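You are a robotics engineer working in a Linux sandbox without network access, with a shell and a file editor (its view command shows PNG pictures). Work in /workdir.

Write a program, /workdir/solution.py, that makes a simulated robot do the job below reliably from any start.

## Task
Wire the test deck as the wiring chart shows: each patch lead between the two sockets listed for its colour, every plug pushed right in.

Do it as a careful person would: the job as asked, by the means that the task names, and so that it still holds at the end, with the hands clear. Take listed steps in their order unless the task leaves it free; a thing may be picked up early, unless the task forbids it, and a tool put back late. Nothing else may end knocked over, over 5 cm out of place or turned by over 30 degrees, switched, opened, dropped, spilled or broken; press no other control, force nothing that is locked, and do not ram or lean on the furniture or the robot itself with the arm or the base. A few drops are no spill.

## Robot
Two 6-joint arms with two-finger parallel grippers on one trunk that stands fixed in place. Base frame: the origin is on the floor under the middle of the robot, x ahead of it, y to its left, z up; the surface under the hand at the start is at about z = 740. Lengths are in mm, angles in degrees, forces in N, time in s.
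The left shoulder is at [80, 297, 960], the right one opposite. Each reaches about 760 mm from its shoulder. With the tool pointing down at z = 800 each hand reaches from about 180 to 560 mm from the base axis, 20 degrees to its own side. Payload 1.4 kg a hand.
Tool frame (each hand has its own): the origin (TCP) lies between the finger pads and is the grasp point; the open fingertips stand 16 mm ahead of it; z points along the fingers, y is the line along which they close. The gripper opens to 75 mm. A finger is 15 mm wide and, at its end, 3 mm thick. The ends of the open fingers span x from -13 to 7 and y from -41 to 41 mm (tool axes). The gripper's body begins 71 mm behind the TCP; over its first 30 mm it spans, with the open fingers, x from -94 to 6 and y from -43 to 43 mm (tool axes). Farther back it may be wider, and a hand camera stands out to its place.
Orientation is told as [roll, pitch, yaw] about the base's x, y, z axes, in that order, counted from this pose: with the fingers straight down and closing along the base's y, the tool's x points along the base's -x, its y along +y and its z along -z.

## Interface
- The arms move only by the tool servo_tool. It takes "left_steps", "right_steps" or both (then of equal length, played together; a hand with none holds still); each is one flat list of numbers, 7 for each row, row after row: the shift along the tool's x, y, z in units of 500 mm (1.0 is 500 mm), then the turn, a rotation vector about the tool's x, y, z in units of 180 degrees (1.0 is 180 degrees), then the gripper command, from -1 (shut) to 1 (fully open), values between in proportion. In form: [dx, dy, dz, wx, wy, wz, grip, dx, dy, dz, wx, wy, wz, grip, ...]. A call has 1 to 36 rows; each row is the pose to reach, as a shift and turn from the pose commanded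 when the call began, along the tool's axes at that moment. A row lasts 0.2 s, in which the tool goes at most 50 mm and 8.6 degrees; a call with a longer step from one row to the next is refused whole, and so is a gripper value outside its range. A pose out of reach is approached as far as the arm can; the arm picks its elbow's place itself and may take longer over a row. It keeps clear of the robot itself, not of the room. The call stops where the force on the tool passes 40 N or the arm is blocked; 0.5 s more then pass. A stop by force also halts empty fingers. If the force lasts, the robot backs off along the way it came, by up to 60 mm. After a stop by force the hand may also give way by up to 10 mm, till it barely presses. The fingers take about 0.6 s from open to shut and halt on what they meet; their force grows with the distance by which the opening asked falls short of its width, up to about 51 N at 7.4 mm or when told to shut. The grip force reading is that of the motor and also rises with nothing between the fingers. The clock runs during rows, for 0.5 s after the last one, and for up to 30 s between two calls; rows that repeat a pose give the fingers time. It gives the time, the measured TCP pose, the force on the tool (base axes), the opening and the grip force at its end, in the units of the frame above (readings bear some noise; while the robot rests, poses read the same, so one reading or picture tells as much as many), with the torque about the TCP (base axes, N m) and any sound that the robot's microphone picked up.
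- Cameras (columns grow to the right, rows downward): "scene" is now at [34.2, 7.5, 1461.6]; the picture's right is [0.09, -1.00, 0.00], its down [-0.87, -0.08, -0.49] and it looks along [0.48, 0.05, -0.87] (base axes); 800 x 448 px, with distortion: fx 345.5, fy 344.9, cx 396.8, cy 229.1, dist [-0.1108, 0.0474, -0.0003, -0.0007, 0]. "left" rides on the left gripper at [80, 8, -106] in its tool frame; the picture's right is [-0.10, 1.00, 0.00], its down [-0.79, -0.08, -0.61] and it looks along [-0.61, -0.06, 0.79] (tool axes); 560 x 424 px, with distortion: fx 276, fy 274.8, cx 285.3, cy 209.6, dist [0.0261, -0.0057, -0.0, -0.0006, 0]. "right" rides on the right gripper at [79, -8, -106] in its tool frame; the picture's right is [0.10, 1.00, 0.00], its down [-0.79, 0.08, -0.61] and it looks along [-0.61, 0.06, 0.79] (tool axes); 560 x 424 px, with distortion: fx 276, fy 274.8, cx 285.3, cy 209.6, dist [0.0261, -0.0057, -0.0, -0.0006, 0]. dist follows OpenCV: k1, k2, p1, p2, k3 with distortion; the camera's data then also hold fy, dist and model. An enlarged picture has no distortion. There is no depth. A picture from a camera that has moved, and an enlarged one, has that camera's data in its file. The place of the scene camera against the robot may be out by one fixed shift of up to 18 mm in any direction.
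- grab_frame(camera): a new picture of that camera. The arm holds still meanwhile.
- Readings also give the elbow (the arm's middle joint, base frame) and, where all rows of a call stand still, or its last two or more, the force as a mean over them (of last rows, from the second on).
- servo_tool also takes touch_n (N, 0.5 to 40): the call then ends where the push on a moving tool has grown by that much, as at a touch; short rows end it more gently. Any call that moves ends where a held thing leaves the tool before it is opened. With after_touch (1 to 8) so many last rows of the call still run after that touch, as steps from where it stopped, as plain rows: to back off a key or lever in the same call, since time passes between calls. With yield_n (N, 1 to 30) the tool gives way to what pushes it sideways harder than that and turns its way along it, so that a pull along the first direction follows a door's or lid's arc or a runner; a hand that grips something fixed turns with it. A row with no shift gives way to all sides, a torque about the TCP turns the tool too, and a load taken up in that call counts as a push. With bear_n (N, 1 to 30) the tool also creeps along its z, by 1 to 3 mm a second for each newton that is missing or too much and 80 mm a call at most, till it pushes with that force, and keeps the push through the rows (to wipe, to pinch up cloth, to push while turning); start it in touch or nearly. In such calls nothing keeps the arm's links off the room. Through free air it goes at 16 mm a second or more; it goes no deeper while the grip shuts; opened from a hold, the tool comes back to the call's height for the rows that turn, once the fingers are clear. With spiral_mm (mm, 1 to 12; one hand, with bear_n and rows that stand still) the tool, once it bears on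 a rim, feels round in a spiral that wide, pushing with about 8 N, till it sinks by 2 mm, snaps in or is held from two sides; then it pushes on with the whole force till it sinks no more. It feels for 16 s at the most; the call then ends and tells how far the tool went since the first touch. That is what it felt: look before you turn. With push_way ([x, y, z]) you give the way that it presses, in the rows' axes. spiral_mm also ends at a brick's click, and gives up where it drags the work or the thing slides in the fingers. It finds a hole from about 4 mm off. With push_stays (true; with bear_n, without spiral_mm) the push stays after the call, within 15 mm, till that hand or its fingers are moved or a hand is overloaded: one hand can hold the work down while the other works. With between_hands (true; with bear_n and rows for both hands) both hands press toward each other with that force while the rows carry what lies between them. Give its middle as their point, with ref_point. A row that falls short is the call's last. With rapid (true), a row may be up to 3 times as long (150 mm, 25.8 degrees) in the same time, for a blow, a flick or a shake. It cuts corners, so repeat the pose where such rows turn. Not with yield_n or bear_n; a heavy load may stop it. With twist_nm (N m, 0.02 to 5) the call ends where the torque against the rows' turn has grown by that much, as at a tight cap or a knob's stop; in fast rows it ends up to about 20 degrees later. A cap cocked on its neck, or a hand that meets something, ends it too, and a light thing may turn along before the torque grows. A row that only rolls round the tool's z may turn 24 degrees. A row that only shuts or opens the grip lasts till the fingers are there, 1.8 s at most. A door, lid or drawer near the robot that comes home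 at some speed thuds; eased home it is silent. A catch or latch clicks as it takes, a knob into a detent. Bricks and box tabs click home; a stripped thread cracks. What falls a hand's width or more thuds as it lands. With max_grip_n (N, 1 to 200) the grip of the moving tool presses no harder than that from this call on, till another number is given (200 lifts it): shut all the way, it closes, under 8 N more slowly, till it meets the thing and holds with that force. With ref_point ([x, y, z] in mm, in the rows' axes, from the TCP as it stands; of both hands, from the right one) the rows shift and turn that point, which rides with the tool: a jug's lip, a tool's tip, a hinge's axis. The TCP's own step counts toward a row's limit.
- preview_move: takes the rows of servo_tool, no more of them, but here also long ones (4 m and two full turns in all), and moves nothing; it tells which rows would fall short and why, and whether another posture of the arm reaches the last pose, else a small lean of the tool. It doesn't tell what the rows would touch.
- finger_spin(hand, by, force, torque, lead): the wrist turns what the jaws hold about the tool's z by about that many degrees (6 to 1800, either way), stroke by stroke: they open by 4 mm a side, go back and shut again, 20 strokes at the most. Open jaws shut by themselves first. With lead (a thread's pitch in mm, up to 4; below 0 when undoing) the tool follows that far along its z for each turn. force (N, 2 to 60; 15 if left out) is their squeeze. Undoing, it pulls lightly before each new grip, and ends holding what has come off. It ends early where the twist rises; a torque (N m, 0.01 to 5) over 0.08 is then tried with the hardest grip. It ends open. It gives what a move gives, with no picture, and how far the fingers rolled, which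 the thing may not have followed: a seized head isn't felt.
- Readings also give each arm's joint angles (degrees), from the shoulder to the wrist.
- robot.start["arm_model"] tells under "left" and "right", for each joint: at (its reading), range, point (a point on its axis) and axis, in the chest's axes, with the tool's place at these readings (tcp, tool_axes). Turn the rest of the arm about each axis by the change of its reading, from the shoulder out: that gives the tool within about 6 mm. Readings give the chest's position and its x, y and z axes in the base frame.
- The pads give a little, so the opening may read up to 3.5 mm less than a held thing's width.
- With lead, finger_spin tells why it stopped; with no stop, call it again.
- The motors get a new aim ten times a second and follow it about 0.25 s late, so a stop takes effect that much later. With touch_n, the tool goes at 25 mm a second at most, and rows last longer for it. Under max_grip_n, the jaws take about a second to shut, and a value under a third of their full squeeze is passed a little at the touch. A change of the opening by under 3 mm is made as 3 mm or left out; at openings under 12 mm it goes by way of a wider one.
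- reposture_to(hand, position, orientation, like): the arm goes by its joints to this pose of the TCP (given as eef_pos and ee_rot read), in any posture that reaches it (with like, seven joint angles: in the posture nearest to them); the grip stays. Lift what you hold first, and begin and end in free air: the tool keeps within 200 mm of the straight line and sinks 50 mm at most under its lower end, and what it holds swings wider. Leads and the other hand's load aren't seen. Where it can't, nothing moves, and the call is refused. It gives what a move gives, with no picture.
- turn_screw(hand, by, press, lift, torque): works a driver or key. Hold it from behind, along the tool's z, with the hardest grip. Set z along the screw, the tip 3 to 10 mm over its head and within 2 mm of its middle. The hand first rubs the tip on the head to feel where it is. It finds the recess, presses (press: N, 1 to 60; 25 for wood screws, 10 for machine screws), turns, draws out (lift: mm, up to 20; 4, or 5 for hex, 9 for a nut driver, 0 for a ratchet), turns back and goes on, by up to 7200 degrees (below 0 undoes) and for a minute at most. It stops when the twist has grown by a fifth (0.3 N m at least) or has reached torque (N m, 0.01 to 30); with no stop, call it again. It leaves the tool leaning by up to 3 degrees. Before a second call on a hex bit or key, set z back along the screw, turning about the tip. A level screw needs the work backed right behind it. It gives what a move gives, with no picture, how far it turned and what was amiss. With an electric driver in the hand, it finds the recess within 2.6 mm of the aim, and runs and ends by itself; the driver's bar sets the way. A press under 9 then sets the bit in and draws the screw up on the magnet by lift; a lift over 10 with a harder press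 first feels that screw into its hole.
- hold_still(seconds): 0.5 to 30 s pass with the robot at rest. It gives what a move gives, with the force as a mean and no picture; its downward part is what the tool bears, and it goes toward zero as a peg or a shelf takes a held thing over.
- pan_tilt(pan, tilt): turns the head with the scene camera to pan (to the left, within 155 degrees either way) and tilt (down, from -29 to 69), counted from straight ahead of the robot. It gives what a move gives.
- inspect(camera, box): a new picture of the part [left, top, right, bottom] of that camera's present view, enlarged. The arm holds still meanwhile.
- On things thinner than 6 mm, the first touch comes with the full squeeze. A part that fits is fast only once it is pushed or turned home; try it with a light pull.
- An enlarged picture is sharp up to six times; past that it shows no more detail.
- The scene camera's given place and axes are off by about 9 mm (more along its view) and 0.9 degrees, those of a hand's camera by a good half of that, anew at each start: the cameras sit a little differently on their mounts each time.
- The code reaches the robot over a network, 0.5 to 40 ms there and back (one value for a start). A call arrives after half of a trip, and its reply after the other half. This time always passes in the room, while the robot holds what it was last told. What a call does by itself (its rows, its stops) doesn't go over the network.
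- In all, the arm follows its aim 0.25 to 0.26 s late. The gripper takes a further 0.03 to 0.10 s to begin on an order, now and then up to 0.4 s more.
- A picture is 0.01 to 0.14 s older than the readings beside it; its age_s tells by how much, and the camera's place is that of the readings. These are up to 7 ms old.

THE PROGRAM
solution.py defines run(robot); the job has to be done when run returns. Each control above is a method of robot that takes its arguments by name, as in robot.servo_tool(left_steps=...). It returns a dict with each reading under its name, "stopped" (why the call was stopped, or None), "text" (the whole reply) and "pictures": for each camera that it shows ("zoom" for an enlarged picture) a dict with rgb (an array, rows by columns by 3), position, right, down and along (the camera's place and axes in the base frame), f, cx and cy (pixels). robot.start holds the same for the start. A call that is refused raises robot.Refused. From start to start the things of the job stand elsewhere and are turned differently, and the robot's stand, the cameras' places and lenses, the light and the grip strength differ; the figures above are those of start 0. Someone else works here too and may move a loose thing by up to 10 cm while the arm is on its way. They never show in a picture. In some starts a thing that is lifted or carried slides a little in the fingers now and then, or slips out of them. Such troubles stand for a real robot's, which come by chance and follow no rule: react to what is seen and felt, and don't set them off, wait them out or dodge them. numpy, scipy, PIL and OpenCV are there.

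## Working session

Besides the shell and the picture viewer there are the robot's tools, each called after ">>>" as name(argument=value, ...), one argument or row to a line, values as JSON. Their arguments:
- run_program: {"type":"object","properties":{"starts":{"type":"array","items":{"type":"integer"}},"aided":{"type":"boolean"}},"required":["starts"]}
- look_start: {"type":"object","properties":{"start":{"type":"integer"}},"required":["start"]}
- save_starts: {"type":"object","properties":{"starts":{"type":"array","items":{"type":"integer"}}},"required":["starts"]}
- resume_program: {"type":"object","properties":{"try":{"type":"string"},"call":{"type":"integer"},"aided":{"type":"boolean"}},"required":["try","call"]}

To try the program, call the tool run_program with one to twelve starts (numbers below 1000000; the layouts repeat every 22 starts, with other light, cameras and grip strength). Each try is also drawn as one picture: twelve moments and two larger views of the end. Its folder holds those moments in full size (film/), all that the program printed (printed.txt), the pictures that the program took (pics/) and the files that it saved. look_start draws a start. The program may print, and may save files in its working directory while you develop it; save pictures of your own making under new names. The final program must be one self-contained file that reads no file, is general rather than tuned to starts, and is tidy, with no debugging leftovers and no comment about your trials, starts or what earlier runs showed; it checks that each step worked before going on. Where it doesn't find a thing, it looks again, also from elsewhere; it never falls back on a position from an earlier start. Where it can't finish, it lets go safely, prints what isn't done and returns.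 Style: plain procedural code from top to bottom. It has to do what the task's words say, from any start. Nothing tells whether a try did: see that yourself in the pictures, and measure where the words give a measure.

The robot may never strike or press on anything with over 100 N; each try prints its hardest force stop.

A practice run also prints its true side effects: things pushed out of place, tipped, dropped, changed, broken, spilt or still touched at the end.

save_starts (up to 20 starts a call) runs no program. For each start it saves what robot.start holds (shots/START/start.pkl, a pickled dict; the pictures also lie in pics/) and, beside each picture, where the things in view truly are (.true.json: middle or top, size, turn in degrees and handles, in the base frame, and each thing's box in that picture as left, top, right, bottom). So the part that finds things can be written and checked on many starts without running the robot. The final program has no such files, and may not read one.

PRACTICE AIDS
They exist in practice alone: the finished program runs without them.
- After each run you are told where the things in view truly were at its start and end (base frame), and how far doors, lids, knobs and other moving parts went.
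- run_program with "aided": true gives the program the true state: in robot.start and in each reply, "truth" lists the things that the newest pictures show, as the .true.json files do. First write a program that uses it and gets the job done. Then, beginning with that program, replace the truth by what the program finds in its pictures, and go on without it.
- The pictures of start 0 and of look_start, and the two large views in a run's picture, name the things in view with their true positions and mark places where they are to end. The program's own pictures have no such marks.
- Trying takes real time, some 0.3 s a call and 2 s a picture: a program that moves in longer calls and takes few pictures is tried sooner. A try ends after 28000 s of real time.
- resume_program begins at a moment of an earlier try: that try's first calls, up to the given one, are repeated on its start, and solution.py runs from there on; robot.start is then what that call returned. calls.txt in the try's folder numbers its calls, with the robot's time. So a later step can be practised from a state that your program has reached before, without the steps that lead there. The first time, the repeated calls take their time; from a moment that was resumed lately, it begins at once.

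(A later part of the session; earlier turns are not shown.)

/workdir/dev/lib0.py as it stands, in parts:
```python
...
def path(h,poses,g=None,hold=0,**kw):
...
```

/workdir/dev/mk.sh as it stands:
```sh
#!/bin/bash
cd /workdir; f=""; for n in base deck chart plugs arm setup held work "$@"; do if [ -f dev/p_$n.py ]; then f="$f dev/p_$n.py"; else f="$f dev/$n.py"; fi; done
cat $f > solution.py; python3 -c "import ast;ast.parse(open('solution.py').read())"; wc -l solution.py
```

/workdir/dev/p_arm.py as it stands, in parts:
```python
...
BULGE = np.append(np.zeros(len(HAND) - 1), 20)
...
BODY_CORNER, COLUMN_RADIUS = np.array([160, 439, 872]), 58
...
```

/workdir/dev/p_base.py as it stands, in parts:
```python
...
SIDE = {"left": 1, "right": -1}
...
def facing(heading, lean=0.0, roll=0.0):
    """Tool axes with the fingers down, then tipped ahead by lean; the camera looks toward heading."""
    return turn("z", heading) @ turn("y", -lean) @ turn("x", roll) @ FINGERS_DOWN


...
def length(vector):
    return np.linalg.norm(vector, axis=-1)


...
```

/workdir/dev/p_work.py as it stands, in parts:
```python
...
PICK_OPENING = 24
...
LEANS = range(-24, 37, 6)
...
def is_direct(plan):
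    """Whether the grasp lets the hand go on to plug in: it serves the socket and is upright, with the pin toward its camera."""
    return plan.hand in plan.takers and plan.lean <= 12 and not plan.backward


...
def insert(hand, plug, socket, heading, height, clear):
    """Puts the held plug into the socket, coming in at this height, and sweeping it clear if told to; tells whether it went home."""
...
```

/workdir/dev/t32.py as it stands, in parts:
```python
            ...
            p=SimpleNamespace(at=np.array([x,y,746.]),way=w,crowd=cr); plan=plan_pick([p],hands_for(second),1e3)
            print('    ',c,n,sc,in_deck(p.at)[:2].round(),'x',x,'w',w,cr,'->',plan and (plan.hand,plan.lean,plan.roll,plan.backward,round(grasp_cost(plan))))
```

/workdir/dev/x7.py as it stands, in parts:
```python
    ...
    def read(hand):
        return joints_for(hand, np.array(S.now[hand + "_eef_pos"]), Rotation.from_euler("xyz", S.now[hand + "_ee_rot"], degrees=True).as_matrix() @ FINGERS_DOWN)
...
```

```bash
cd /workdir; cat > dev/ed.py <<'E'
def edit(name, *pairs):
    s=open(f'/workdir/dev/p_{name}.py').read()
    for a,b in pairs:
        assert s.count(a)==1,(name,a,s.count(a))
        s=s.replace(a,b)
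    open(f'/workdir/dev/p_{name}.py','w').write(s)
E
python3 - <<'E'
import sys; sys.path.insert(0,'dev')
from ed import edit
edit('arm',("""    body = np.minimum((points - BODY_CORNER).max(1), length(points[:, :2] - [60, 300]) - COLUMN_RADIUS) - BULGE
""","""    box = length(np.maximum(points - BODY_CORNER, 0))
    body = np.minimum(box, length(points[:, :2] - [60, 300]) - COLUMN_RADIUS) - BULGE
"""))
edit('work',("facing(plan.plug.way + (0 if plan.backward else 180), plan.lean","facing(plan.plug.way + plan.askew + (0 if plan.backward else 180), plan.lean"),
("+ 0.02 * plan.lean ** 2 + 0.4 * abs(plan.roll) + 0.2 * max(-SIDE[plan.hand] * plan.plug.at[1] - 20, 0) + 12 * failed)",
 "+ 0.02 * plan.lean ** 2 + 0.4 * abs(plan.roll) + 0.6 * abs(plan.askew) + 0.2 * max(-SIDE[plan.hand] * plan.plug.at[1] - 20, 0) + 12 * failed)"),
('''    """The best way to take one of the plugs, or None."""
    plans = [SimpleNamespace(plug=plug, hand=hand, lean=lean, roll=roll, backward=backward, takers=takers, finder=finder)
             for plug, hand, lean, roll, backward in product(plugs, SIDE, LEANS, (-15, 0, 15), (False, True))]
''','''    """The best way to take one of the plugs, or None. Fingers that come askew turn the plug as they close."""
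    plans = [SimpleNamespace(plug=plug, hand=hand, lean=lean, roll=roll, askew=askew, backward=backward, takers=takers, finder=finder)
             for plug, hand, lean, roll, askew, backward in product(plugs, SIDE, LEANS, (-15, 0, 15), (-25, 0, 25), (False, True))]
'''),
("S.opening[hand] = PICK_OPENING if height < 20 else 40","S.opening[hand] = PICK_OPENING + abs(plan.askew) / 4 if height < 20 else 40"),
("takers, 75)","takers, 90)"),
("plan.hand, plan.lean, plan.roll, plan.backward, is_direct(plan)","plan.hand, plan.lean, str(plan.roll) + ('a%d' % plan.askew if plan.askew else ''), plan.backward, is_direct(plan)"))
E
dev/mk.sh dbg run; sed -i 's/(plan.hand,plan.lean,plan.roll,/(plan.hand,plan.lean,plan.roll,plan.askew,/; s/^    print(d\[-2:\],S.deck_origin\[:2\].*/    print(d[-2:])/' dev/t32.py; time python3 dev/t32.py
```

```text
1519 solution.py
34
     blue 948 0.4 [ -48. -220.] x 388.0 w 308.0 0.18 -> ('right', 0, -15, 0, False, 17)
     blue 1083 0.49 [-110. -260.] x 326.0 w 86.0 0.24 -> ('right', 0, 0, 0, False, 15)
     blue 1162 0.62 [-108. -147.] x 329.0 w 38.0 0.22 -> ('left', -6, 0, 0, False, 82)
     black 1432 0.47 [-91. 207.] x 349.0 w 270.0 0.0 -> ('left', 0, 0, 0, False, 0)
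     black 1464 0.26 [-46. 199.] x 393.0 w 328.0 0.02 -> ('left', -12, 15, -25, False, 41)
35
     red 362 none
36
37
     white 724 0.8 [-128.  149.] x 237.0 w 178.0 0.0 -> ('left', 12, -15, 25, True, 83)
     white 757 0.76 [-129.  155.] x 236.0 w 178.0 0.0 -> ('left', 12, -15, 25, True, 84)
     white 790 0.82 [-131.  155.] x 234.0 w 172.0 0.0 -> ('right', 24, 0, 0, True, 86)
     white 856 0.84 [-125.  146.] x 240.0 w 170.0 0.0 -> ('right', 18, 0, 0, True, 80)
38
     red 307 0.92 [-132.  132.] x 242.0 w 176.0 0.0 -> ('left', -6, 0, 0, False, 22)
     red 339 0.96 [-127.  154.] x 247.0 w 156.0 0.0 -> ('left', 6, 0, -25, False, 24)
     red 372 0.93 [-130.  149.] x 244.0 w 168.0 0.0 -> ('left', -6, 15, -25, False, 37)
     yellow 504 0.9 [-131. -147.] x 241.0 w 204.0 0.01 -> ('right', 0, 0, 25, False, 35)
     yellow 535 0.9 [-112. -162.] x 260.0 w 236.0 0.12 -> ('right', 6, -15, 25, False, 42)
     yellow 566 0.9 [-118. -148.] x 254.0 w 226.0 0.03 -> ('right', 6, -15, 25, False, 26)
     green 729 0.87 [-105. -180.] x 267.0 w 248.0 0.17 -> ('right', 12, 15, -25, False, 55)
40
     purple 137 none
     orange 1408 0.91 [-98. 183.] x 335.0 w 96.0 0.1 -> ('left', -18, 15, 25, True, 102)
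41
     green 935 0.51 [-107.   17.] x 363.0 w 44.0 0.14 -> ('left', -12, 0, 0, False, 30)
     white 1040 0.47 [-91. 253.] x 377.0 w 58.0 0.0 -> ('left', 0, 0, 25, False, 15)
     white 1074 0.51 [-87. 192.] x 382.0 w 70.0 0.05 -> ('left', 0, 0, 25, True, 74)
42
     yellow 551 0.95 [-93.  67.] x 388.0 w 78.0 0.16 -> None
     yellow 745 0.82 [-93.  18.] x 388.0 w 274.0 0.29 -> None
     orange 1865 0.9 [-131. -208.] x 346.0 w 288.0 0.11 -> ('right', 0, 0, 0, False, 7)
     orange 1965 0.74 [-102. -171.] x 375.0 w 308.0 0.23 -> ('right', -18, 15, 25, False, 65)
43
     purple 189 0.84 [-95. -15.] x 338.0 w 280.0 0.11 -> None
     purple 225 0.78 [-101.   35.] x 332.0 w 272.0 0.29 -> None
real	0m14.745s
user	0m14.853s
sys	0m0.072s
```

>>> run_program(
  starts=[44,45,46,47,48,49,50,51,52,59,64],
  aided=true,
)

```text
start 44: the program ran to its end; ended at 1852 s after 1154 calls; force stops 0; side effects: none; picture: runs/032_start44/film.png
truly, at the start (base frame, mm): blue patch lead middle [514.0, 423.0, 743.0]; blue banana plug middle [436.0, 484.0, 746.0], turned -113.0 degrees; blue banana plug middle [416.0, 436.0, 746.0], turned -113.0 degrees; red patch lead middle [368.0, 391.0, 743.0]; red banana plug middle [273.0, 423.0, 746.0], turned -94.0 degrees; red banana plug middle [270.0, 371.0, 746.0], turned -94.0 degrees; white patch lead middle [366.0, -228.0, 743.0]; white banana plug middle [303.0, -151.0, 746.0], turned -126.0 degrees; white banana plug middle [273.0, -193.0, 746.0], turned -126.0 degrees; yellow patch lead middle [429.0, -280.0, 744.0]; yellow banana plug middle [345.0, -230.0, 746.0], turned -105.0 degrees; yellow banana plug middle [327.0, -282.0, 746.0], turned -104.0 degrees; purple patch lead middle [625.0, 510.0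, 743.0]; purple banana plug middle [527.0, 523.0, 746.0], turned -82.0 degrees; purple banana plug middle [534.0, 471.0, 746.0], turned -82.0 degrees; black patch lead middle [693.0, 356.0, 743.0]
truly, at the end (base frame, mm): blue patch lead middle [437.0, -80.0, 811.0]; blue banana plug middle [375.0, -39.0, 781.0], turned -115.0 degrees; blue banana plug middle [475.0, -39.0, 781.0], turned -51.0 degrees; red patch lead middle [431.0, 229.0, 811.0]; red banana plug middle [375.0, 181.0, 781.0], turned -42.0 degrees; red banana plug middle [475.0, 225.0, 781.0], turned 27.0 degrees; white patch lead middle [445.0, 245.0, 807.0]; white banana plug middle [375.0, 225.0, 781.0], turned -41.0 degrees; white banana plug middle [475.0, 181.0, 781.0], turned 76.0 degrees; yellow patch lead middle [444.0, 48.0, 804.0]; yellow banana plug middle [375.0, 49.0, 781.0], turned -112.0 degrees; yellow banana plug middle [475.0, 93.0, 781.0], turned 55.0 degrees; purple patch lead middle [511.0, 80.0, 849.0]; purple banana plug middle [475.0, 5.0, 781.0], turned -9.0 degrees; purple banana plug middle [475.0, 137.0, 781.0], turned -30.0 degrees; black patch lead middle [453.0, 306.0, 814.0]

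start 45: the program ran to its end; ended at 1681 s after 1053 calls; force stops 0; side effects: none; picture: runs/032_start45/film.png
truly, at the start (base frame, mm): blue patch lead middle [386.0, 398.0, 743.0]; blue banana plug middle [289.0, 420.0, 746.0], turned -87.0 degrees; blue banana plug middle [291.0, 368.0, 746.0], turned -88.0 degrees; red patch lead middle [472.0, 240.0, 743.0]; red banana plug middle [396.0, 297.0, 746.0], turned -120.0 degrees; red banana plug middle [370.0, 252.0, 746.0], turned -120.0 degrees; white patch lead middle [398.0, -226.0, 743.0]; white banana plug middle [305.0, -193.0, 746.0], turned -94.0 degrees; white banana plug middle [301.0, -245.0, 746.0], turned -94.0 degrees; yellow patch lead middle [528.0, -390.0, 743.0]; yellow banana plug middle [440.0, -344.0, 746.0], turned -103.0 degrees; yellow banana plug middle [429.0, -394.0, 746.0], turned -103.0 degrees; purple patch lead middle [516.0, 386.0, 744.0]; purple banana plug middle [418.0, 392.0, 746.0], turned -80.0 degrees; purple banana plug middle [427.0, 341.0, 746.0], turned -80.0 degrees; black patch lead middle [607.0, 364.0, 743.0]
truly, at the end (base frame, mm): blue patch lead middle [464.0, -149.0, 803.0]; blue banana plug middle [375.0, -139.0, 782.0], turned -110.0 degrees; blue banana plug middle [475.0, -139.0, 781.0], turned -9.0 degrees; red patch lead middle [417.0, 139.0, 805.0]; red banana plug middle [375.0, 81.0, 781.0], turned -55.0 degrees; red banana plug middle [475.0, 125.0, 781.0], turned -1.0 degrees; white patch lead middle [428.0, 142.0, 818.0]; white banana plug middle [375.0, 125.0, 781.0], turned -119.0 degrees; white banana plug middle [475.0, 81.0, 781.0], turned 70.0 degrees; yellow patch lead middle [448.0, -58.0, 795.0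]; yellow banana plug middle [375.0, -51.0, 781.0], turned -119.0 degrees; yellow banana plug middle [475.0, -7.0, 781.0], turned 3.0 degrees; purple patch lead middle [466.0, -45.0, 806.0]; purple banana plug middle [475.0, -95.0, 781.0], turned -154.0 degrees; purple banana plug middle [475.0, 37.0, 781.0], turned 61.0 degrees; black patch lead middle [437.0, 212.0, 808.0]

start 46: the program ran to its end; ended at 1952 s after 1264 calls; force stops 0; side effects: pc white lead b on the floor; picture: runs/032_start46/film.png
truly, at the start (base frame, mm): blue patch lead middle [411.0, 486.0, 743.0]; blue banana plug middle [309.0, 492.0, 746.0], turned -72.0 degrees; blue banana plug middle [325.0, 443.0, 746.0], turned -72.0 degrees; red patch lead middle [329.0, 374.0, 743.0]; red banana plug middle [230.0, 366.0, 746.0], turned -70.0 degrees; red banana plug middle [248.0, 317.0, 746.0], turned -70.0 degrees; white patch lead middle [401.0, -233.0, 743.0]; white banana plug middle [325.0, -196.0, 746.0], turned -121.0 degrees; white banana plug middle [298.0, -240.0, 746.0], turned -121.0 degrees; yellow patch lead middle [480.0, -287.0, 743.0]; yellow banana plug middle [386.0, -252.0, 746.0], turned -93.0 degrees; yellow banana plug middle [383.0, -304.0, 746.0], turned -93.0 degrees; purple patch lead middle [650.0, 416.0, 743.0]; purple banana plug middle [562.0, 463.0, 746.0], turned -103.0 degrees; purple banana plug middle [550.0, 412.0, 746.0], turned -103.0 degrees; black patch lead middle [583.0, 291.0, 743.0]
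truly, at the end (base frame, mm): blue patch lead middle [394.0, -130.0, 807.0]; blue banana plug middle [325.0, -89.0, 781.0], turned -145.0 degrees; blue banana plug middle [425.0, -89.0, 781.0], turned -53.0 degrees; red patch lead middle [366.0, 200.0, 799.0]; red banana plug middle [425.0, 175.0, 781.0], turned 140.0 degrees; red banana plug middle [325.0, 131.0, 781.0], turned 14.0 degrees; yellow patch lead middle [385.0, -13.0, 804.0]; yellow banana plug middle [425.0, 43.0, 781.0], turned -162.0 degrees; yellow banana plug middle [325.0, -1.0, 781.0], turned -119.0 degrees; purple patch lead middle [382.0, 29.0, 805.0]; purple banana plug middle [425.0, -45.0, 781.0], turned -117.0 degrees; purple banana plug middle [425.0, 87.0, 781.0], turned -26.0 degrees; black patch lead middle [377.0, 231.0, 803.0]; black banana plug middle [425.0, 219.0, 781.0], turned 160.0 degrees; black banana plug middle [325.0, 219.0, 781.0], turned -108.0 degrees; orange patch lead middle [329.0, 46.0, 810.0]
Not done: the white lead isn't in socket 10.
Not done: the white lead isn't in socket 3.

start 47: the program ran to its end; ended at 2367 s after 1419 calls; force stops 1, the hardest at 40 N; side effects: none; picture: runs/032_start47/film.png
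truly, at the start (base frame, mm): blue patch lead middle [470.0, 482.0, 743.0]; blue banana plug middle [368.0, 496.0, 746.0], turned -58.0 degrees; blue banana plug middle [396.0, 452.0, 746.0], turned -58.0 degrees; red patch lead middle [387.0, 284.0, 743.0]; red banana plug middle [301.0, 308.0, 746.0], turned -106.0 degrees; red banana plug middle [287.0, 258.0, 746.0], turned -106.0 degrees; white patch lead middle [372.0, -217.0, 743.0]; white banana plug middle [279.0, -181.0, 746.0], turned -96.0 degrees; white banana plug middle [274.0, -232.0, 746.0], turned -96.0 degrees; yellow patch lead middle [517.0, -261.0, 743.0]; yellow banana plug middle [418.0, -262.0, 746.0], turned -74.0 degrees; yellow banana plug middle [432.0, -312.0, 746.0], turned -74.0 degrees; purple patch lead middle [637.0, 450.0, 743.0]; purple banana plug middle [540.0, 471.0, 746.0], turned -87.0 degrees; purple banana plug middle [543.0, 419.0, 746.0], turned -87.0 degrees; black patch lead middle [656.0, 380.0, 743.0]
truly, at the end (base frame, mm): blue patch lead middle [442.0, -128.0, 800.0]; blue banana plug middle [375.0, -89.0, 781.0], turned -115.0 degrees; blue banana plug middle [475.0, -89.0, 781.0], turned 170.0 degrees; red patch lead middle [425.0, 185.0, 802.0]; red banana plug middle [475.0, 175.0, 781.0], turned -167.0 degrees; red banana plug middle [375.0, 131.0, 781.0], turned -53.0 degrees; white patch lead middle [442.0, 192.0, 808.0]; white banana plug middle [375.0, 175.0, 781.0], turned -43.0 degrees; white banana plug middle [475.0, 131.0, 781.0], turned 90.0 degrees; yellow patch lead middle [450.0, -4.0, 798.0]; yellow banana plug middle [375.0, -1.0, 781.0], turned -116.0 degrees; yellow banana plug middle [475.0, 43.0, 781.0], turned -77.0 degrees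; purple patch lead middle [520.0, 28.0, 809.0]; purple banana plug middle [475.0, -45.0, 781.0], turned -164.0 degrees; purple banana plug middle [475.0, 87.0, 781.0], turned -159.0 degrees; black patch lead middle [451.0, 240.0, 804.0]
Not done: the orange lead isn't in socket 13.

start 48: the program ran to its end; ended at 1660 s after 1045 calls; force stops 0; side effects: none; picture: runs/032_start48/film.png
truly, at the start (base frame, mm): blue patch lead middle [523.0, 492.0, 743.0]; blue banana plug middle [427.0, 469.0, 746.0], turned -61.0 degrees; blue banana plug middle [451.0, 423.0, 746.0], turned -61.0 degrees; red patch lead middle [458.0, 313.0, 743.0]; red banana plug middle [371.0, 360.0, 746.0], turned -104.0 degrees; red banana plug middle [359.0, 310.0, 746.0], turned -104.0 degrees; white patch lead middle [469.0, -248.0, 743.0]; white banana plug middle [402.0, -174.0, 746.0], turned -123.0 degrees; white banana plug middle [374.0, -217.0, 746.0], turned -123.0 degrees; yellow patch lead middle [372.0, -286.0, 743.0]; yellow banana plug middle [276.0, -261.0, 746.0], turned -90.0 degrees; yellow banana plug middle [276.0, -313.0, 746.0], turned -90.0 degrees; purple patch lead middle [634.0, 402.0, 743.0]; purple banana plug middle [552.0, 459.0, 746.0], turned -110.0 degrees; purple banana plug middle [535.0, 411.0, 746.0], turned -110.0 degrees; black patch lead middle [670.0, 353.0, 744.0]
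truly, at the end (base frame, mm): blue patch lead middle [440.0, -127.0, 805.0]; blue banana plug middle [375.0, -89.0, 781.0], turned -109.0 degrees; blue banana plug middle [475.0, -89.0, 781.0], turned -61.0 degrees; red patch lead middle [430.0, 191.0, 810.0]; red banana plug middle [375.0, 131.0, 781.0], turned -51.0 degrees; red banana plug middle [475.0, 175.0, 781.0], turned 126.0 degrees; white patch lead middle [427.0, 186.0, 822.0]; white banana plug middle [475.0, 131.0, 781.0], turned 164.0 degrees; white banana plug middle [375.0, 175.0, 781.0], turned -50.0 degrees; yellow patch lead middle [450.0, -11.0, 802.0]; yellow banana plug middle [375.0, -1.0, 781.0], turned -111.0 degrees; yellow banana plug middle [475.0, 43.0, 781.0], turned -29.0 degrees; purple patch lead middle [472.0, 47.0, 803.0]; purple banana plug middle [475.0, -45.0, 781.0], turned 121.0 degrees; purple banana plug middle [475.0, 87.0, 781.0], turned -18.0 degrees; black patch lead middle [435.0, 252.0, 789.0]

start 49: the program ran to its end; ended at 3054 s after 1659 calls; force stops 0; side effects: none; picture: runs/032_start49/film.png
truly, at the start (base frame, mm): blue patch lead middle [467.0, 446.0, 743.0]; blue banana plug middle [368.0, 469.0, 746.0], turned -72.0 degrees; blue banana plug middle [384.0, 419.0, 746.0], turned -72.0 degrees; red patch lead middle [368.0, 227.0, 743.0]; red banana plug middle [272.0, 247.0, 746.0], turned -89.0 degrees; red banana plug middle [273.0, 195.0, 746.0], turned -89.0 degrees; white patch lead middle [401.0, -236.0, 743.0]; white banana plug middle [302.0, -249.0, 746.0], turned -67.0 degrees; white banana plug middle [322.0, -297.0, 746.0], turned -67.0 degrees; yellow patch lead middle [476.0, -408.0, 743.0]; yellow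 banana plug middle [408.0, -336.0, 746.0], turned -121.0 degrees; yellow banana plug middle [381.0, -380.0, 746.0], turned -121.0 degrees; purple patch lead middle [731.0, 336.0, 743.0]; purple banana plug middle [650.0, 392.0, 746.0], turned -110.0 degrees; purple banana plug middle [632.0, 344.0, 746.0], turned -110.0 degrees; black patch lead middle [631.0, 313.0, 743.0]
truly, at the end (base frame, mm): blue patch lead middle [449.0, -163.0, 791.0]; blue banana plug middle [475.0, -139.0, 781.0], turned 58.0 degrees; blue banana plug middle [375.0, -139.0, 781.0], turned -129.0 degrees; red patch lead middle [450.0, 104.0, 804.0]; red banana plug middle [475.0, 125.0, 781.0], turned 103.0 degrees; red banana plug middle [375.0, 81.0, 781.0], turned -49.0 degrees; white patch lead middle [455.0, 133.0, 805.0]; white banana plug middle [475.0, 81.0, 781.0], turned -148.0 degrees; white banana plug middle [375.0, 125.0, 781.0], turned -71.0 degrees; yellow patch lead middle [445.0, -55.0, 799.0]; yellow banana plug middle [375.0, -51.0, 781.0], turned -120.0 degrees; yellow banana plug middle [475.0, -7.0, 781.0], turned 18.0 degrees; purple patch lead middle [503.0, -46.0, 818.0]; purple banana plug middle [475.0, 37.0, 781.0], turned -91.0 degrees; purple banana plug middle [475.0, -95.0, 781.0], turned -150.0 degrees; black patch lead middle [351.0, 252.0, 782.0]
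Not done: the orange lead isn't in socket 12.
Not done: the orange lead isn't in socket 13.
Not done: the black lead isn't in socket 1.

start 50: the program ran to its end; ended at 2592 s after 1525 calls; force stops 0; side effects: none; picture: runs/032_start50/film.png
truly, at the start (base frame, mm): blue patch lead middle [368.0, 312.0, 743.0]; blue banana plug middle [273.0, 340.0, 746.0], turned -91.0 degrees; blue banana plug middle [272.0, 288.0, 746.0], turned -91.0 degrees; red patch lead middle [413.0, 155.0, 743.0]; red banana plug middle [335.0, 211.0, 746.0], turned -117.0 degrees; red banana plug middle [311.0, 165.0, 746.0], turned -117.0 degrees; white patch lead middle [380.0, -326.0, 743.0]; white banana plug middle [290.0, -284.0, 746.0], turned -100.0 degrees; white banana plug middle [281.0, -335.0, 746.0], turned -100.0 degrees; yellow patch lead middle [538.0, -412.0, 743.0]; yellow banana plug middle [435.0, -422.0, 746.0], turned -56.0 degrees; yellow banana plug middle [465.0, -465.0, 746.0], turned -56.0 degrees; purple patch lead middle [666.0, 235.0, 743.0]; purple banana plug middle [586.0, 301.0, 746.0], turned -117.0 degrees; purple banana plug middle [572.0, 251.0, 746.0], turned -118.0 degrees; black patch lead middle [629.0, 172.0, 744.0]
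truly, at the end (base frame, mm): blue patch lead middle [441.0, -279.0, 808.0]; blue banana plug middle [375.0, -239.0, 781.0], turned -131.0 degrees; blue banana plug middle [475.0, -239.0, 781.0], turned -74.0 degrees; red patch lead middle [442.0, 29.0, 804.0]; red banana plug middle [375.0, -19.0, 781.0], turned -46.0 degrees; red banana plug middle [475.0, 25.0, 781.0], turned 85.0 degrees; white patch lead middle [441.0, -8.0, 800.0]; white banana plug middle [375.0, 25.0, 781.0], turned 123.0 degrees; white banana plug middle [475.0, -19.0, 781.0], turned -106.0 degrees; yellow patch lead middle [436.0, -163.0, 818.0]; yellow banana plug middle [375.0, -151.0, 781.0], turned -113.0 degrees; yellow banana plug middle [475.0, -107.0, 781.0], turned 3.0 degrees; purple patch lead middle [451.0, -156.0, 797.0]; purple banana plug middle [475.0, -195.0, 781.0], turned -154.0 degrees; purple banana plug middle [475.0, -63.0, 781.0], turned -74.0 degrees; black patch lead middle [362.0, 78.0, 775.0]
Not done: the black lead isn't in socket 1.

start 51: the program ran to its end; ended at 1896 s after 1159 calls; force stops 1, the hardest at 40 N; side effects: none; picture: runs/032_start51/film.png
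truly, at the start (base frame, mm): blue patch lead middle [423.0, 264.0, 743.0]; blue banana plug middle [342.0, 322.0, 746.0], turned -110.0 degrees; blue banana plug middle [324.0, 273.0, 746.0], turned -110.0 degrees; red patch lead middle [386.0, 139.0, 743.0]; red banana plug middle [313.0, 185.0, 746.0], turned -125.0 degrees; red banana plug middle [283.0, 143.0, 746.0], turned -125.0 degrees; white patch lead middle [467.0, -384.0, 743.0]; white banana plug middle [379.0, -337.0, 746.0], turned -103.0 degrees; white banana plug middle [367.0, -387.0, 746.0], turned -103.0 degrees; yellow patch lead middle [393.0, -489.0, 743.0]; yellow banana plug middle [306.0, -441.0, 746.0], turned -104.0 degrees; yellow banana plug middle [294.0, -492.0, 746.0], turned -104.0 degrees; purple patch lead middle [626.0, 297.0, 743.0]; purple banana plug middle [548.0, 359.0, 746.0], turned -113.0 degrees; purple banana plug middle [527.0, 311.0, 746.0], turned -113.0 degrees; black patch lead middle [607.0, 186.0, 743.0]
truly, at the end (base frame, mm): blue patch lead middle [448.0, -273.0, 799.0]; blue banana plug middle [375.0, -239.0, 781.0], turned -166.0 degrees; blue banana plug middle [475.0, -239.0, 781.0], turned 67.0 degrees; red patch lead middle [434.0, -9.0, 807.0]; red banana plug middle [375.0, -19.0, 781.0], turned -59.0 degrees; red banana plug middle [475.0, 25.0, 781.0], turned -74.0 degrees; white patch lead middle [425.0, -9.0, 812.0]; white banana plug middle [375.0, 25.0, 781.0], turned -119.0 degrees; white banana plug middle [475.0, -19.0, 781.0], turned 137.0 degrees; yellow patch lead middle [437.0, -166.0, 823.0]; yellow banana plug middle [375.0, -151.0, 781.0], turned -112.0 degrees; yellow banana plug middle [475.0, -107.0, 781.0], turned -35.0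 degrees; purple patch lead middle [448.0, -156.0, 802.0]; purple banana plug middle [475.0, -195.0, 781.0], turned -162.0 degrees; purple banana plug middle [475.0, -63.0, 781.0], turned -54.0 degrees; black patch lead middle [439.0, 102.0, 793.0]

start 52: the program ran to its end; ended at 1889 s after 1143 calls; force stops 0; side effects: none; picture: runs/032_start52/film.png
truly, at the start (base frame, mm): blue patch lead middle [502.0, 398.0, 743.0]; blue banana plug middle [411.0, 359.0, 746.0], turned -52.0 degrees; blue banana plug middle [443.0, 318.0, 746.0], turned -52.0 degrees; red patch lead middle [364.0, 190.0, 743.0]; red banana plug middle [269.0, 220.0, 746.0], turned -93.0 degrees; red banana plug middle [267.0, 168.0, 746.0], turned -93.0 degrees; white patch lead middle [386.0, -325.0, 743.0]; white banana plug middle [302.0, -272.0, 746.0], turned -108.0 degrees; white banana plug middle [287.0, -322.0, 746.0], turned -107.0 degrees; yellow patch lead middle [467.0, -371.0, 744.0]; yellow banana plug middle [368.0, -371.0, 746.0], turned -72.0 degrees; yellow banana plug middle [381.0, -423.0, 746.0], turned -76.0 degrees; purple patch lead middle [621.0, 338.0, 743.0]; purple banana plug middle [522.0, 348.0, 746.0], turned -81.0 degrees; purple banana plug middle [530.0, 297.0, 746.0], turned -81.0 degrees; black patch lead middle [602.0, 195.0, 743.0]
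truly, at the end (base frame, mm): blue patch lead middle [441.0, -228.0, 807.0]; blue banana plug middle [375.0, -189.0, 781.0], turned -131.0 degrees; blue banana plug middle [475.0, -189.0, 781.0], turned -49.0 degrees; red patch lead middle [424.0, 85.0, 803.0]; red banana plug middle [475.0, 75.0, 781.0], turned -145.0 degrees; red banana plug middle [375.0, 31.0, 781.0], turned -51.0 degrees; white patch lead middle [423.0, 18.0, 821.0]; white banana plug middle [375.0, 75.0, 781.0], turned -66.0 degrees; white banana plug middle [475.0, 31.0, 781.0], turned -170.0 degrees; yellow patch lead middle [439.0, -117.0, 806.0]; yellow banana plug middle [375.0, -101.0, 781.0], turned -113.0 degrees; yellow banana plug middle [475.0, -57.0, 781.0], turned -65.0 degrees; purple patch lead middle [474.0, -105.0, 802.0]; purple banana plug middle [475.0, -145.0, 781.0], turned -170.0 degrees; purple banana plug middle [475.0, -13.0, 781.0], turned 37.0 degrees; black patch lead middle [449.0, 144.0, 801.0]

start 59: the program ran to its end; ended at 2321 s after 1359 calls; force stops 0; side effects: none; picture: runs/032_start59/film.png
truly, at the start (base frame, mm): blue patch lead middle [334.0, 343.0, 743.0]; blue banana plug middle [240.0, 375.0, 746.0], turned -94.0 degrees; blue banana plug middle [237.0, 324.0, 746.0], turned -94.0 degrees; red patch lead middle [350.0, 216.0, 743.0]; red banana plug middle [264.0, 265.0, 746.0], turned -104.0 degrees; red banana plug middle [251.0, 215.0, 746.0], turned -104.0 degrees; white patch lead middle [430.0, -316.0, 742.0]; white banana plug middle [360.0, -310.0, 746.0], turned -81.0 degrees; white banana plug middle [368.0, -361.0, 746.0], turned -81.0 degrees; yellow patch lead middle [375.0, -444.0, 743.0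]; yellow banana plug middle [286.0, -399.0, 746.0], turned -102.0 degrees; yellow banana plug middle [275.0, -450.0, 746.0], turned -102.0 degrees; purple patch lead middle [678.0, 280.0, 743.0]; purple banana plug middle [607.0, 349.0, 746.0], turned -119.0 degrees; purple banana plug middle [581.0, 304.0, 746.0], turned -119.0 degrees; black patch lead middle [570.0, 185.0, 743.0]
truly, at the end (base frame, mm): blue patch lead middle [403.0, -222.0, 796.0]; blue banana plug middle [325.0, -189.0, 781.0], turned -143.0 degrees; blue banana plug middle [425.0, -189.0, 782.0], turned -74.0 degrees; red patch lead middle [370.0, 92.0, 813.0]; red banana plug middle [325.0, 31.0, 781.0], turned -52.0 degrees; red banana plug middle [425.0, 75.0, 781.0], turned 12.0 degrees; white patch lead middle [403.0, 53.0, 799.0]; white banana plug middle [325.0, 75.0, 781.0], turned 104.0 degrees; white banana plug middle [425.0, 31.0, 781.0], turned 173.0 degrees; yellow patch lead middle [393.0, -113.0, 796.0]; yellow banana plug middle [325.0, -101.0, 781.0], turned -119.0 degrees; yellow banana plug middle [425.0, -57.0, 781.0], turned -140.0 degrees; purple patch lead middle [235.0, 143.0, 746.0]; purple banana plug middle [234.0, 222.0, 746.0], turned -99.0 degrees; purple banana plug middle [226.0, 51.0, 747.0], turned -118.0 degrees; black patch lead middle [408.0, 150.0, 806.0]
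Not done: the purple lead isn't in socket 4.
Not done: the purple lead isn't in socket 7.

start 64: the program ran to its end; ended at 2797 s after 1545 calls; force stops 0; side effects: none; picture: runs/032_start64/film.png
truly, at the start (base frame, mm): blue patch lead middle [457.0, 419.0, 743.0]; blue banana plug middle [359.0, 402.0, 746.0], turned -65.0 degrees; blue banana plug middle [381.0, 355.0, 746.0], turned -65.0 degrees; red patch lead middle [419.0, 223.0, 743.0]; red banana plug middle [334.0, 224.0, 746.0], turned -95.0 degrees; red banana plug middle [330.0, 172.0, 746.0], turned -95.0 degrees; white patch lead middle [427.0, -278.0, 743.0]; white banana plug middle [346.0, -220.0, 746.0], turned -111.0 degrees; white banana plug middle [328.0, -269.0, 746.0], turned -111.0 degrees; yellow patch lead middle [525.0, -344.0, 743.0]; yellow banana plug middle [435.0, -332.0, 746.0], turned -57.0 degrees; yellow banana plug middle [463.0, -374.0, 746.0], turned -58.0 degrees; purple patch lead middle [725.0, 419.0, 743.0]; purple banana plug middle [628.0, 444.0, 746.0], turned -89.0 degrees; black patch lead middle [689.0, 316.0, 743.0]; black banana plug middle [591.0, 301.0, 746.0], turned -66.0 degrees
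truly, at the end (base frame, mm): blue patch lead middle [391.0, -142.0, 774.0]; blue banana plug middle [425.0, -139.0, 781.0], turned -164.0 degrees; blue banana plug middle [370.0, -145.0, 751.0], turned 153.0 degrees; red patch lead middle [486.0, 89.0, 804.0]; red banana plug middle [425.0, 81.0, 781.0], turned -49.0 degrees; red banana plug middle [525.0, 125.0, 781.0], turned -101.0 degrees; white patch lead middle [515.0, 119.0, 816.0]; white banana plug middle [425.0, 125.0, 781.0], turned -42.0 degrees; white banana plug middle [525.0, 81.0, 781.0], turned 175.0 degrees; yellow patch lead middle [496.0, -50.0, 805.0]; yellow banana plug middle [525.0, -7.0, 781.0], turned -123.0 degrees; yellow banana plug middle [425.0, -51.0, 781.0], turned -116.0 degrees; purple patch lead middle [507.0, -51.0, 792.0]; purple banana plug middle [525.0, 37.0, 781.0], turned 4.0 degrees; purple banana plug middle [525.0, -95.0, 781.0], turned -60.0 degrees; black patch lead middle [488.0, 196.0, 796.0]
Not done: the blue lead isn't in socket 8.
```

```bash
cd /workdir; awk '{if($2>m)m=$2}END{print "max used MB",m}' dev/mem.log; tail -2 dev/mem.log; python3 dev/sm.py 032 -b
```

```text
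== 032_start44 [434.4 126.4  0.65 1154 3496.16 missing [] steps 20
pur #122 l12 c3(-125,60,w200) |10,-5,80q30 p10.9 RG SB#151 its plug isn't between the fingers
pur #163 l0 c3(-142,143,w122) |7,5,79 p2.6 RG |-2,9,20 20>f.!
yel #253 l6r15 c12(-116,-112,w104) |-4,7,96 p2.9 |-3,12,11 p2.9 RG |1,6,10 40>..C^^ |0,6,11 -10>.!
gre #453 r0 c1(-133,-306,w256) |8,12,76 p2.9 RG |-1,10,28 -10>..!
red #561 l0 c6(-147,168,w152) |9,4,70 p2.6 RG |-0,7,9 60>.!
whi #620 l12 c30(-116,-266,w146) |-2,10,103 p2.9 RG |0,3,9 40>.!
bla #876 l12r15a-25 c25(174,230,w174) |-8,4,104 p2.9 RG |-1,2,9 40>..!
bla #933 l0r15a-25 c42(-109,158,w114) |2,9,83 p2.9 |5,4,9 p2.9 RG |0,7,8 60>..C^^ |0,7,9 10>.!
ora #1106 l6r15 c8(-68,218,w88) |10,4,76 p2.6 RG |-1,6,10 60>.!
== 032_start45 [439.2 26.8  -0.30 1053 3102.54 missing [] steps 19
yel #361 r6 c8(-105,-219,w244) |-1,12,82 p2.7 RG |1,8,21 -30>.!
whi #487 l0 c0(-108,238,w108) |7,8,75 p2.7 RG |-0,7,10 60>.!
gre #603 r0 c0(-127,-221,w220) |6,4,75 p2.7 RG |-2,10,12 -50>.!
blu #740 r0 c0(-118,-258,w170) |1,4,90 p2.7 |-2,5,12 m0 -60>..C^^^ |-2,5,13 m0 -10>.!
ora #984 r12 c3(-128,-128,w222) |7,10,84 p2.7 RG |-2,11,14 p3.1 RG |-1,7,13 -50>..!
== 032_start46 [389.5 70.6  0.01 1264 4387.14 missing [3, 10] steps 26
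red #111 UNPLUG RG^^ |-1,3,12 40>ff.!
gre #321 r12 c3(211,-376,w160) |-8,6,104 p2.7 RG |-1,6,13 -30>.!
gre #375 r0 c1(-64,-277,w292) |-4,9,90 p2.6 RG |-1,7,11 -60>.!
whi #540 r0XC c59(116,-471,w144) SB#542 it wasn't where it had been seen
whi #576 l0r-15XC c47(-174,24,w96) SB#584 its plug isn't between the fingers
whi #618 r0XC c67(88,-464,w156) SB#620 it wasn't where it had been seen
whi #654 r18bXC c77(226,-467,w0) SB#656 it wasn't where it had been seen
whi #690 r0bXC c66(40,-468,w0) SB#692 it wasn't where it had been seen
blu #872 r0r15a-25 c25(-169,-74,w294) |-4,10,95 p2.6 RG |-1,6,11 -30>.!
bla #988 l0 c1(111,238,w144) |1,6,91 p2.6 |-1,5,10 40>..C^^^ |-1,5,10 -10>!
bla #1057 l0r-15 c8(-75,217,w166) |4,6,78 p2.7 |5,1,10 p2.9 RG |1,6,10 60>.!
ora #1209 l0r-15 c8(-62,231,w144) |-3,6,91 p2.6 |-4,10,11 50>ff. 50>!
== 032_start47 [436.5 83.  0.08 1419 4674.28 missing [13] steps 24
pur #126 r12 c8(-130,-36,w204) |11,13,83 p2.8 RG |-1,10,11 60>.!
yel #182 r0 c1(-3,-325,w194) |-3,9,92 p2.8 |1,11,12 p2.8 RG |0,5,12 -30>.!
yel #248 r0 c8(-139,-250,w206) SB#256 its plug isn't between the fingers
gre #333 r12r15a-25 c26(201,-382,w170) |-6,4,103 p2.8 RG |0,4,11 -30>.!
gre #388 r0 c2(-99,-309,w294) |2,10,79 p2.8 RG |5,3,19 -30>..C^^ |5,3,19 p2.5 |6,3,19 p2.5 |5,3,20 p2.5 RG |0,7,20 20>f.!
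red #560 l12 c5(-114,207,w160) |11,5,72 p3.1 RG |-2,8,11 60>!
whi #615 l12 c30(-138,-223,w162) |-1,14,102 p2.8 RG |-0,3,10 40>.!
bla #915 l0 c1(-133,252,w162) |2,6,91 p2.8 |-3,6,10 60>..C^^^ |-3,6,10 10>.!
ora #1068 UNPLUG RG^^^ |0,6,11 40>.!
ora #1101 UNPLUG RG^^^^ |-2,10,-18 p2.8 |-4,9,8 SB#1139 something is in the left hand's way
ora #1205 UNPLUG RG^^^ |0,5,11 40>..C^^^ |0,6,11 -10>..C^ |0,6,11 70>.!
ora #1281 l-6r0a25 c18(-116,4,w-4) |0,7,84 p3.7 |-5,11,3 p3.4 RG |-2,7,5 60>...C^^^^ |-2,4,5 10>...C^^^^ |-0,1,6 -40>..C^ SB#1390 its plug didn't go home in socket 13
ora #1403 l0r-15bX c61(-77,207,w2) SB#1411 a move was stopped
== 032_start48 [401.5 46.3  0.04 1045 3125.19 missing [] steps 18
pur #123 l6 c6(-135,67,w162) |8,7,80 p3.0 RG |-1,6,28 20>.!
red #229 l0 c2(-152,208,w150) |6,6,77 p2.9 RG |-3,9,12 60>.!
yel #334 r12 c3(-134,-148,w208) |9,11,86 p2.6 RG |-0,8,30 -20>..!
gre #452 r0 c0(-130,-223,w210) |1,7,92 p2.7 |5,5,21 -30>...C^^^^ |4,5,24 20>..C^^ |4,5,24 70>.!
ora #928 r12 c3(136,-247,w196) |-4,7,103 p2.9 |-3,11,10 p2.6 RG |-3,5,14 -30>..!
ora #997 r12 c5(-126,-110,w214) |9,11,85 p2.7 RG |-0,7,22 -30>.!
== 032_start49 [423. 15.2  0.07 1659 6800.69 missing [1, 12, 13] steps 23
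red #225 l0XC c41(-120,192,w48) SB#237 its plug isn't between the fingers
red #299 l12 c3(-135,157,w160) |7,7,83 p3.0 RG |-2,7,11 -60>!
whi #375 l0 c7(-158,3,w76) |1,6,89 p2.7 |-0,5,11 40>ff. 40>ff.!
whi #437 l0 c0(-145,183,w212) |1,6,90 p3.0 |-1,5,11 60>ff. 60>ff. |0,5,15 10>f.!
yel #567 r12r0a-25 c20(-104,-192,w250) |4,9,91 p3.0 RG |-1,6,20 -30>ff.!
gre #684 r0 c0(-143,-158,w172) |10,6,71 p10.5 RG |0,9,9 -50>f...C^^ |-0,7,12 0>.!
blu #845 r0 c0(-126,-290,w168) |1,6,90 p2.7 |-1,5,12 -60>..C^^ |-1,6,11 -10>..!
bla #979 l0 c0(-122,231,w150) |2,7,90 p2.7 |-2,5,10 60>f..C^^^ |-2,5,10 m3 10>..C^^ |-2,5,10 m3 80>..C^^ SB#1067 its plug didn't go home in socket 1
bla #1079 l0 c0(-119,237,w268) |2,2,90 p2.7 |-5,3,11 m3 60>ff. m2 60>..C^^ |-4,3,11 m3 10>ff..C^^^ |-4,3,11 m3 80>..C^^ SB#1176 its plug didn't go home in socket 1
bla #1188 l0 c0(-110,232,w280) |1,3,90 p2.7 |-5,5,11 m3 60>..C^^^ |-5,5,13 m3 10>f..C^^ |-4,5,13 80>f..C^^ SB#1277 its plug didn't go home in socket 1
bla #1289 l-12r15 c9(-109,215,w294) |2,1,98 p2.7 |-5,5,12 p2.7 RG |-2,5,9 m3 60>ff. m3 60>..C^^ |-2,5,9 m3 10>..C^^ |-2,5,10 m3 80>ff. m3 80>..C^^^ SB#1421 its plug didn't go home in socket 1
bla #1433 l0 c0(-103,241,w272) |4,4,112 p3.0 |-4,2,12 m3 60>..C^^ |-4,2,12 10>..C^^ |-4,2,13 80>ff. m3 80>..C^^ SB#1531 its plug didn't go home in socket 1
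bla #1543 l0 c0(-121,243,w268) |3,3,100 p3.0 |-4,2,11 m3 60>..C^^ |-4,2,11 m3 10>..C^^ |-4,2,11 m3 80>ff..C 80>. SB#1642 its plug didn't go home in socket 1
== 032_start50 [426.9 -66.6  0.94 1525 5361.06 missing [1] steps 25
pur #248 r0 c0(-107,-230,w164) |4,8,80 p2.9 |11,0,10 p2.9 RG |1,6,12 -60>.!
yel #378 r0 c1(-127,-196,w196) |11,7,70 p2.5 RG |-2,10,12 -60>.!
gre #444 r12r-15a25 c28(183,-352,w172) |-5,9,105 p2.9 RG |4,5,12 -30>.!
gre #497 r0 c1(-142,-176,w178) |10,7,72 p2.9 RG |-2,9,10 -60>.!
whi #554 r0 c0(-145,-150,w192) |6,7,79 p2.9 RG |-1,8,14 -30>f.!
whi #608 UNPLUG RG^^ |-0,5,11 40>.!
whi #642 l6r15 c31(-110,180,w102) |4,6,77 p2.9 |5,3,26 20>..C^^^ |5,3,26 p2.5 RG |0,6,26 -30>..C^^ |0,6,28 -80>.!
bla #899 l12 c3(112,264,w192) |-3,6,101 p2.9 |-6,12,11 p2.5 RG |-3,4,10 40>..C^^ |-3,4,12 -10>..!
bla #987 l0 c0(-66,259,w132) |4,5,82 p2.5 RG |-2,10,10 m2 50>..C^^ |-2,10,11 0>..C^^^ |-2,9,11 -50>..C^^ SB#1079 its plug didn't go home in socket 1
bla #1091 l0 c4(-63,223,w256) |2,10,103 p2.9 |3,8,9 m2 50>..C^^ |3,8,9 0>..C^^^ |3,8,9 m3 60>ff..C^^ SB#1179 its plug didn't go home in socket 1
bla #1190 l0 c0(-117,288,w270) |2,-4,106q30 SB#1204 the plug in the hand couldn't be made out
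bla #1216 UNPLUG RG^^^ |0,6,12 40>..C^^^ |-0,6,12 -10>..!
bla #1272 UNPLUG RG^^^ SB#1283 its plug isn't between the fingers
bla #1293 l0 c0(-142,63,w44) |2,9,90 p2.5 |-3,10,10 40>..C^^ |-3,10,10 -10>.!
bla #1361 UNPLUG RG^^^ |2,8,11 40>.!
ora #1411 r6 c2(137,-240,w192) |-2,9,97 p2.5 |1,11,12 p2.5 RG |-0,5,12 -30>.!
ora #1478 r12 c3(-134,-114,w206) |9,10,84 p2.5 RG |-2,11,11 -60>!
== 032_start51 [449.8 -99.6  1.26 1159 3438.82 missing [] steps 20
pur #96 r0 c2(-156,88,w290) |1,13,89 p2.8 RG |-3,8,9 -70>..!
pur #150 r12r15a-25 c49(-111,-140,w134) |6,13,81 p10.6 RG |2,4,9 -60>.!
red #259 l0 c0(-79,242,w52) |2,6,89 p2.8 |0,6,21 40>..C^^ |1,6,21 -10>..!
yel #387 r6 c3(-118,-195,w224) |8,7,83 p10.7 RG |1,9,8 -60>.!
gre #455 r12r-15a25 c28(211,-357,w196) |-5,2,103 p7.7 RG |0,5,12 -30>.!
gre #508 r12 c3(-128,-182,w212) |6,10,81 p2.9 RG |-0,4,9 -60>..!
whi #635 r0 c0(-144,-64,w170) |-1,6,96 p2.9 |0,6,12 -60>..C^^^ |1,6,12 -10>f..C^^^ |1,6,12 40>.!
blu #798 r0 c0(-157,111,w294) |0,14,89 p2.8 RG |-1,7,10 -30>.!
blu #852 r0 c0(-126,-224,w226) |1,6,90 p10.7 |2,3,10 m3 -60>..C^^^^ |2,3,9 m2 -10>.!
bla #937 l6 c1(87,268,w200) |-4,7,94 p2.9 RG |0,3,7 40>..!
ora #1059 r12r15a-25 c24(173,-232,w196) |-8,5,102 p10.9 RG |4,6,10 -30>.!
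ora #1111 r6r-15 c8(-122,-138,w226) |4,11,79 p2.8 RG |0,7,9 -60>.!
== 032_start52 [418.3 -12.1  0.35 1143 3388.76 missing [] steps 21
pur #147 r0 c0(-148,-117,w172) |5,7,83 p2.8 RG |-2,11,12 -40>ff.!
red #253 l12 c4(-136,163,w148) |7,7,86 p2.9 RG |-2,8,14 50>.!
whi #382 l0 c0(-95,260,w192) SB#390 its plug isn't between the fingers
whi #400 l0 c2(-87,297,w156) |2,9,92 p2.9 |2,8,24 40>ff. 40>ff. |1,7,19 -10>ff.!
yel #538 r12 c3(-136,-155,w212) |8,9,84 p2.8 RG |-1,9,12 -60>.!
gre #607 r12r15a-25 c25(190,-363,w166) |-7,2,106 p3.0 RG |3,4,11 -30>!
gre #659 r0 c0(-142,-156,w172) |10,10,68 p2.6 RG |-1,7,12 -60>.!
bla #941 l0 c0(-123,310,w146) |1,5,91 p2.8 |-3,5,11 m2 60>..C^^^ |-3,5,11 10>.!
ora #1027 r6 c1(114,-234,w178) |-3,8,97 p2.8 |-1,12,12 p2.6 RG |2,6,13 -30>.!
ora #1093 r12 c3(-133,-113,w214) |8,12,86 p2.8 RG |-1,10,12 -50>.!
== 032_start59 [382.2 -15.8  1.13 1359 4528.35 missing [4, 7] steps 25
yel #214 r0r15 c7(-69,-227,w210) |1,10,85 p2.8 RG |1,7,13 -60>.!
whi #426 l0r15 c34(-106,-11,w78) |-3,7,89 p2.6 |-3,12,11q33 p2.6 RG |-1,4,11 40>.!
whi #492 l12r-15 c10(-83,212,w156) |-4,6,101 p2.7 |-5,11,12q28 SB#520 the plug in the hand couldn't be made out
whi #533 l0 c3(-117,252,w116) |5,5,79 p2.7 RG |-3,7,18 60>f.!
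pur #624 r0r15a-25 c24(-173,-6,w284) |-4,10,89 p2.8 RG |2,5,13 -70>..C^^ |1,5,14 -20>f..C^^ |1,5,17 30>..C^^ SB#718 its plug didn't go home in socket 7
pur #733 r0 c0(-136,-54,w280) |2,9,99 p2.7 |2,6,13 -70>..C^^ |2,6,14 -20>.!
pur #805 UNPLUG RG^^^ |4,-7,10q33 p2.6 RG |-1,4,12 -70>..C^ |-1,6,14 -20>..C^^ |-1,6,17 30>..C^^ SB#898 its plug didn't go home in socket 7
ora #1309 r12r0a-25 c23(-86,-206,w284) |-6,13,104 p2.7 RG |4,3,10 -50>..!
== 032_start64 [474.2 -11.1  0.17 1545 5780.29 missing [8] steps 24
pur #94 r0 c0(-145,-120,w242) |3,8,87 p2.9 |1,6,14 70>..C^^^ |1,6,13 20>..!
pur #170 l12r15 c23(-119,-50,w142) |5,10,83 p2.6 RG |-1,6,20 -60>.!
red #276 l0 c0(-128,237,w80) |1,4,90 p2.6 |-3,5,12 60>ff. 60>f..C^ |-2,5,15 10>..C^^ |-3,4,16 -40>f.!
blu #802 r0 c0(-130,-273,w172) |1,5,89 p2.6 |-2,4,14 m2 -60>..C^^^ |-2,4,14 -10>f..C^^^ |-2,4,16 40>..C^^^ SB#894 its plug didn't go home in socket 8
blu #907 r12 c3(-62,-224,w250) |-1,6,100 p2.6 |-3,7,14 -60>..C^^^ |-2,7,14 -10>ff..C^^^ |-2,6,17 40>ff..C^^^ SB#1000 its plug didn't go home in socket 8
blu #1031 r0 c13(-100,-265,w222) |2,-4,82q31 p3.6 RG |-7,8,17 p3.1 RG |-3,6,14 m0 -60>f..C^^ |-2,6,13 SB#1106 the right hand was held up
blu #1118 UNPLUG RG^^^ |2,5,13 -30>..C^^^ |2,5,12 20>ff. 20>f..!
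blu #1188 UNPLUG RG^^^^ |2,6,13 -30>. -30>..C^^ |2,6,13 20>. 20>f..C^^^^ |2,6,14 -70>..!
ora #1473 r-6r-15 c16(-101,-207,w296) |-4,6,94 p2.4 RG |-1,8,15 -40>f..C^^ |-1,8,16 10>.!awk: fatal: cannot open file `dev/mem.log' for reading: No such file or directory
tail: cannot open 'dev/mem.log' for reading: No such file or directory
```

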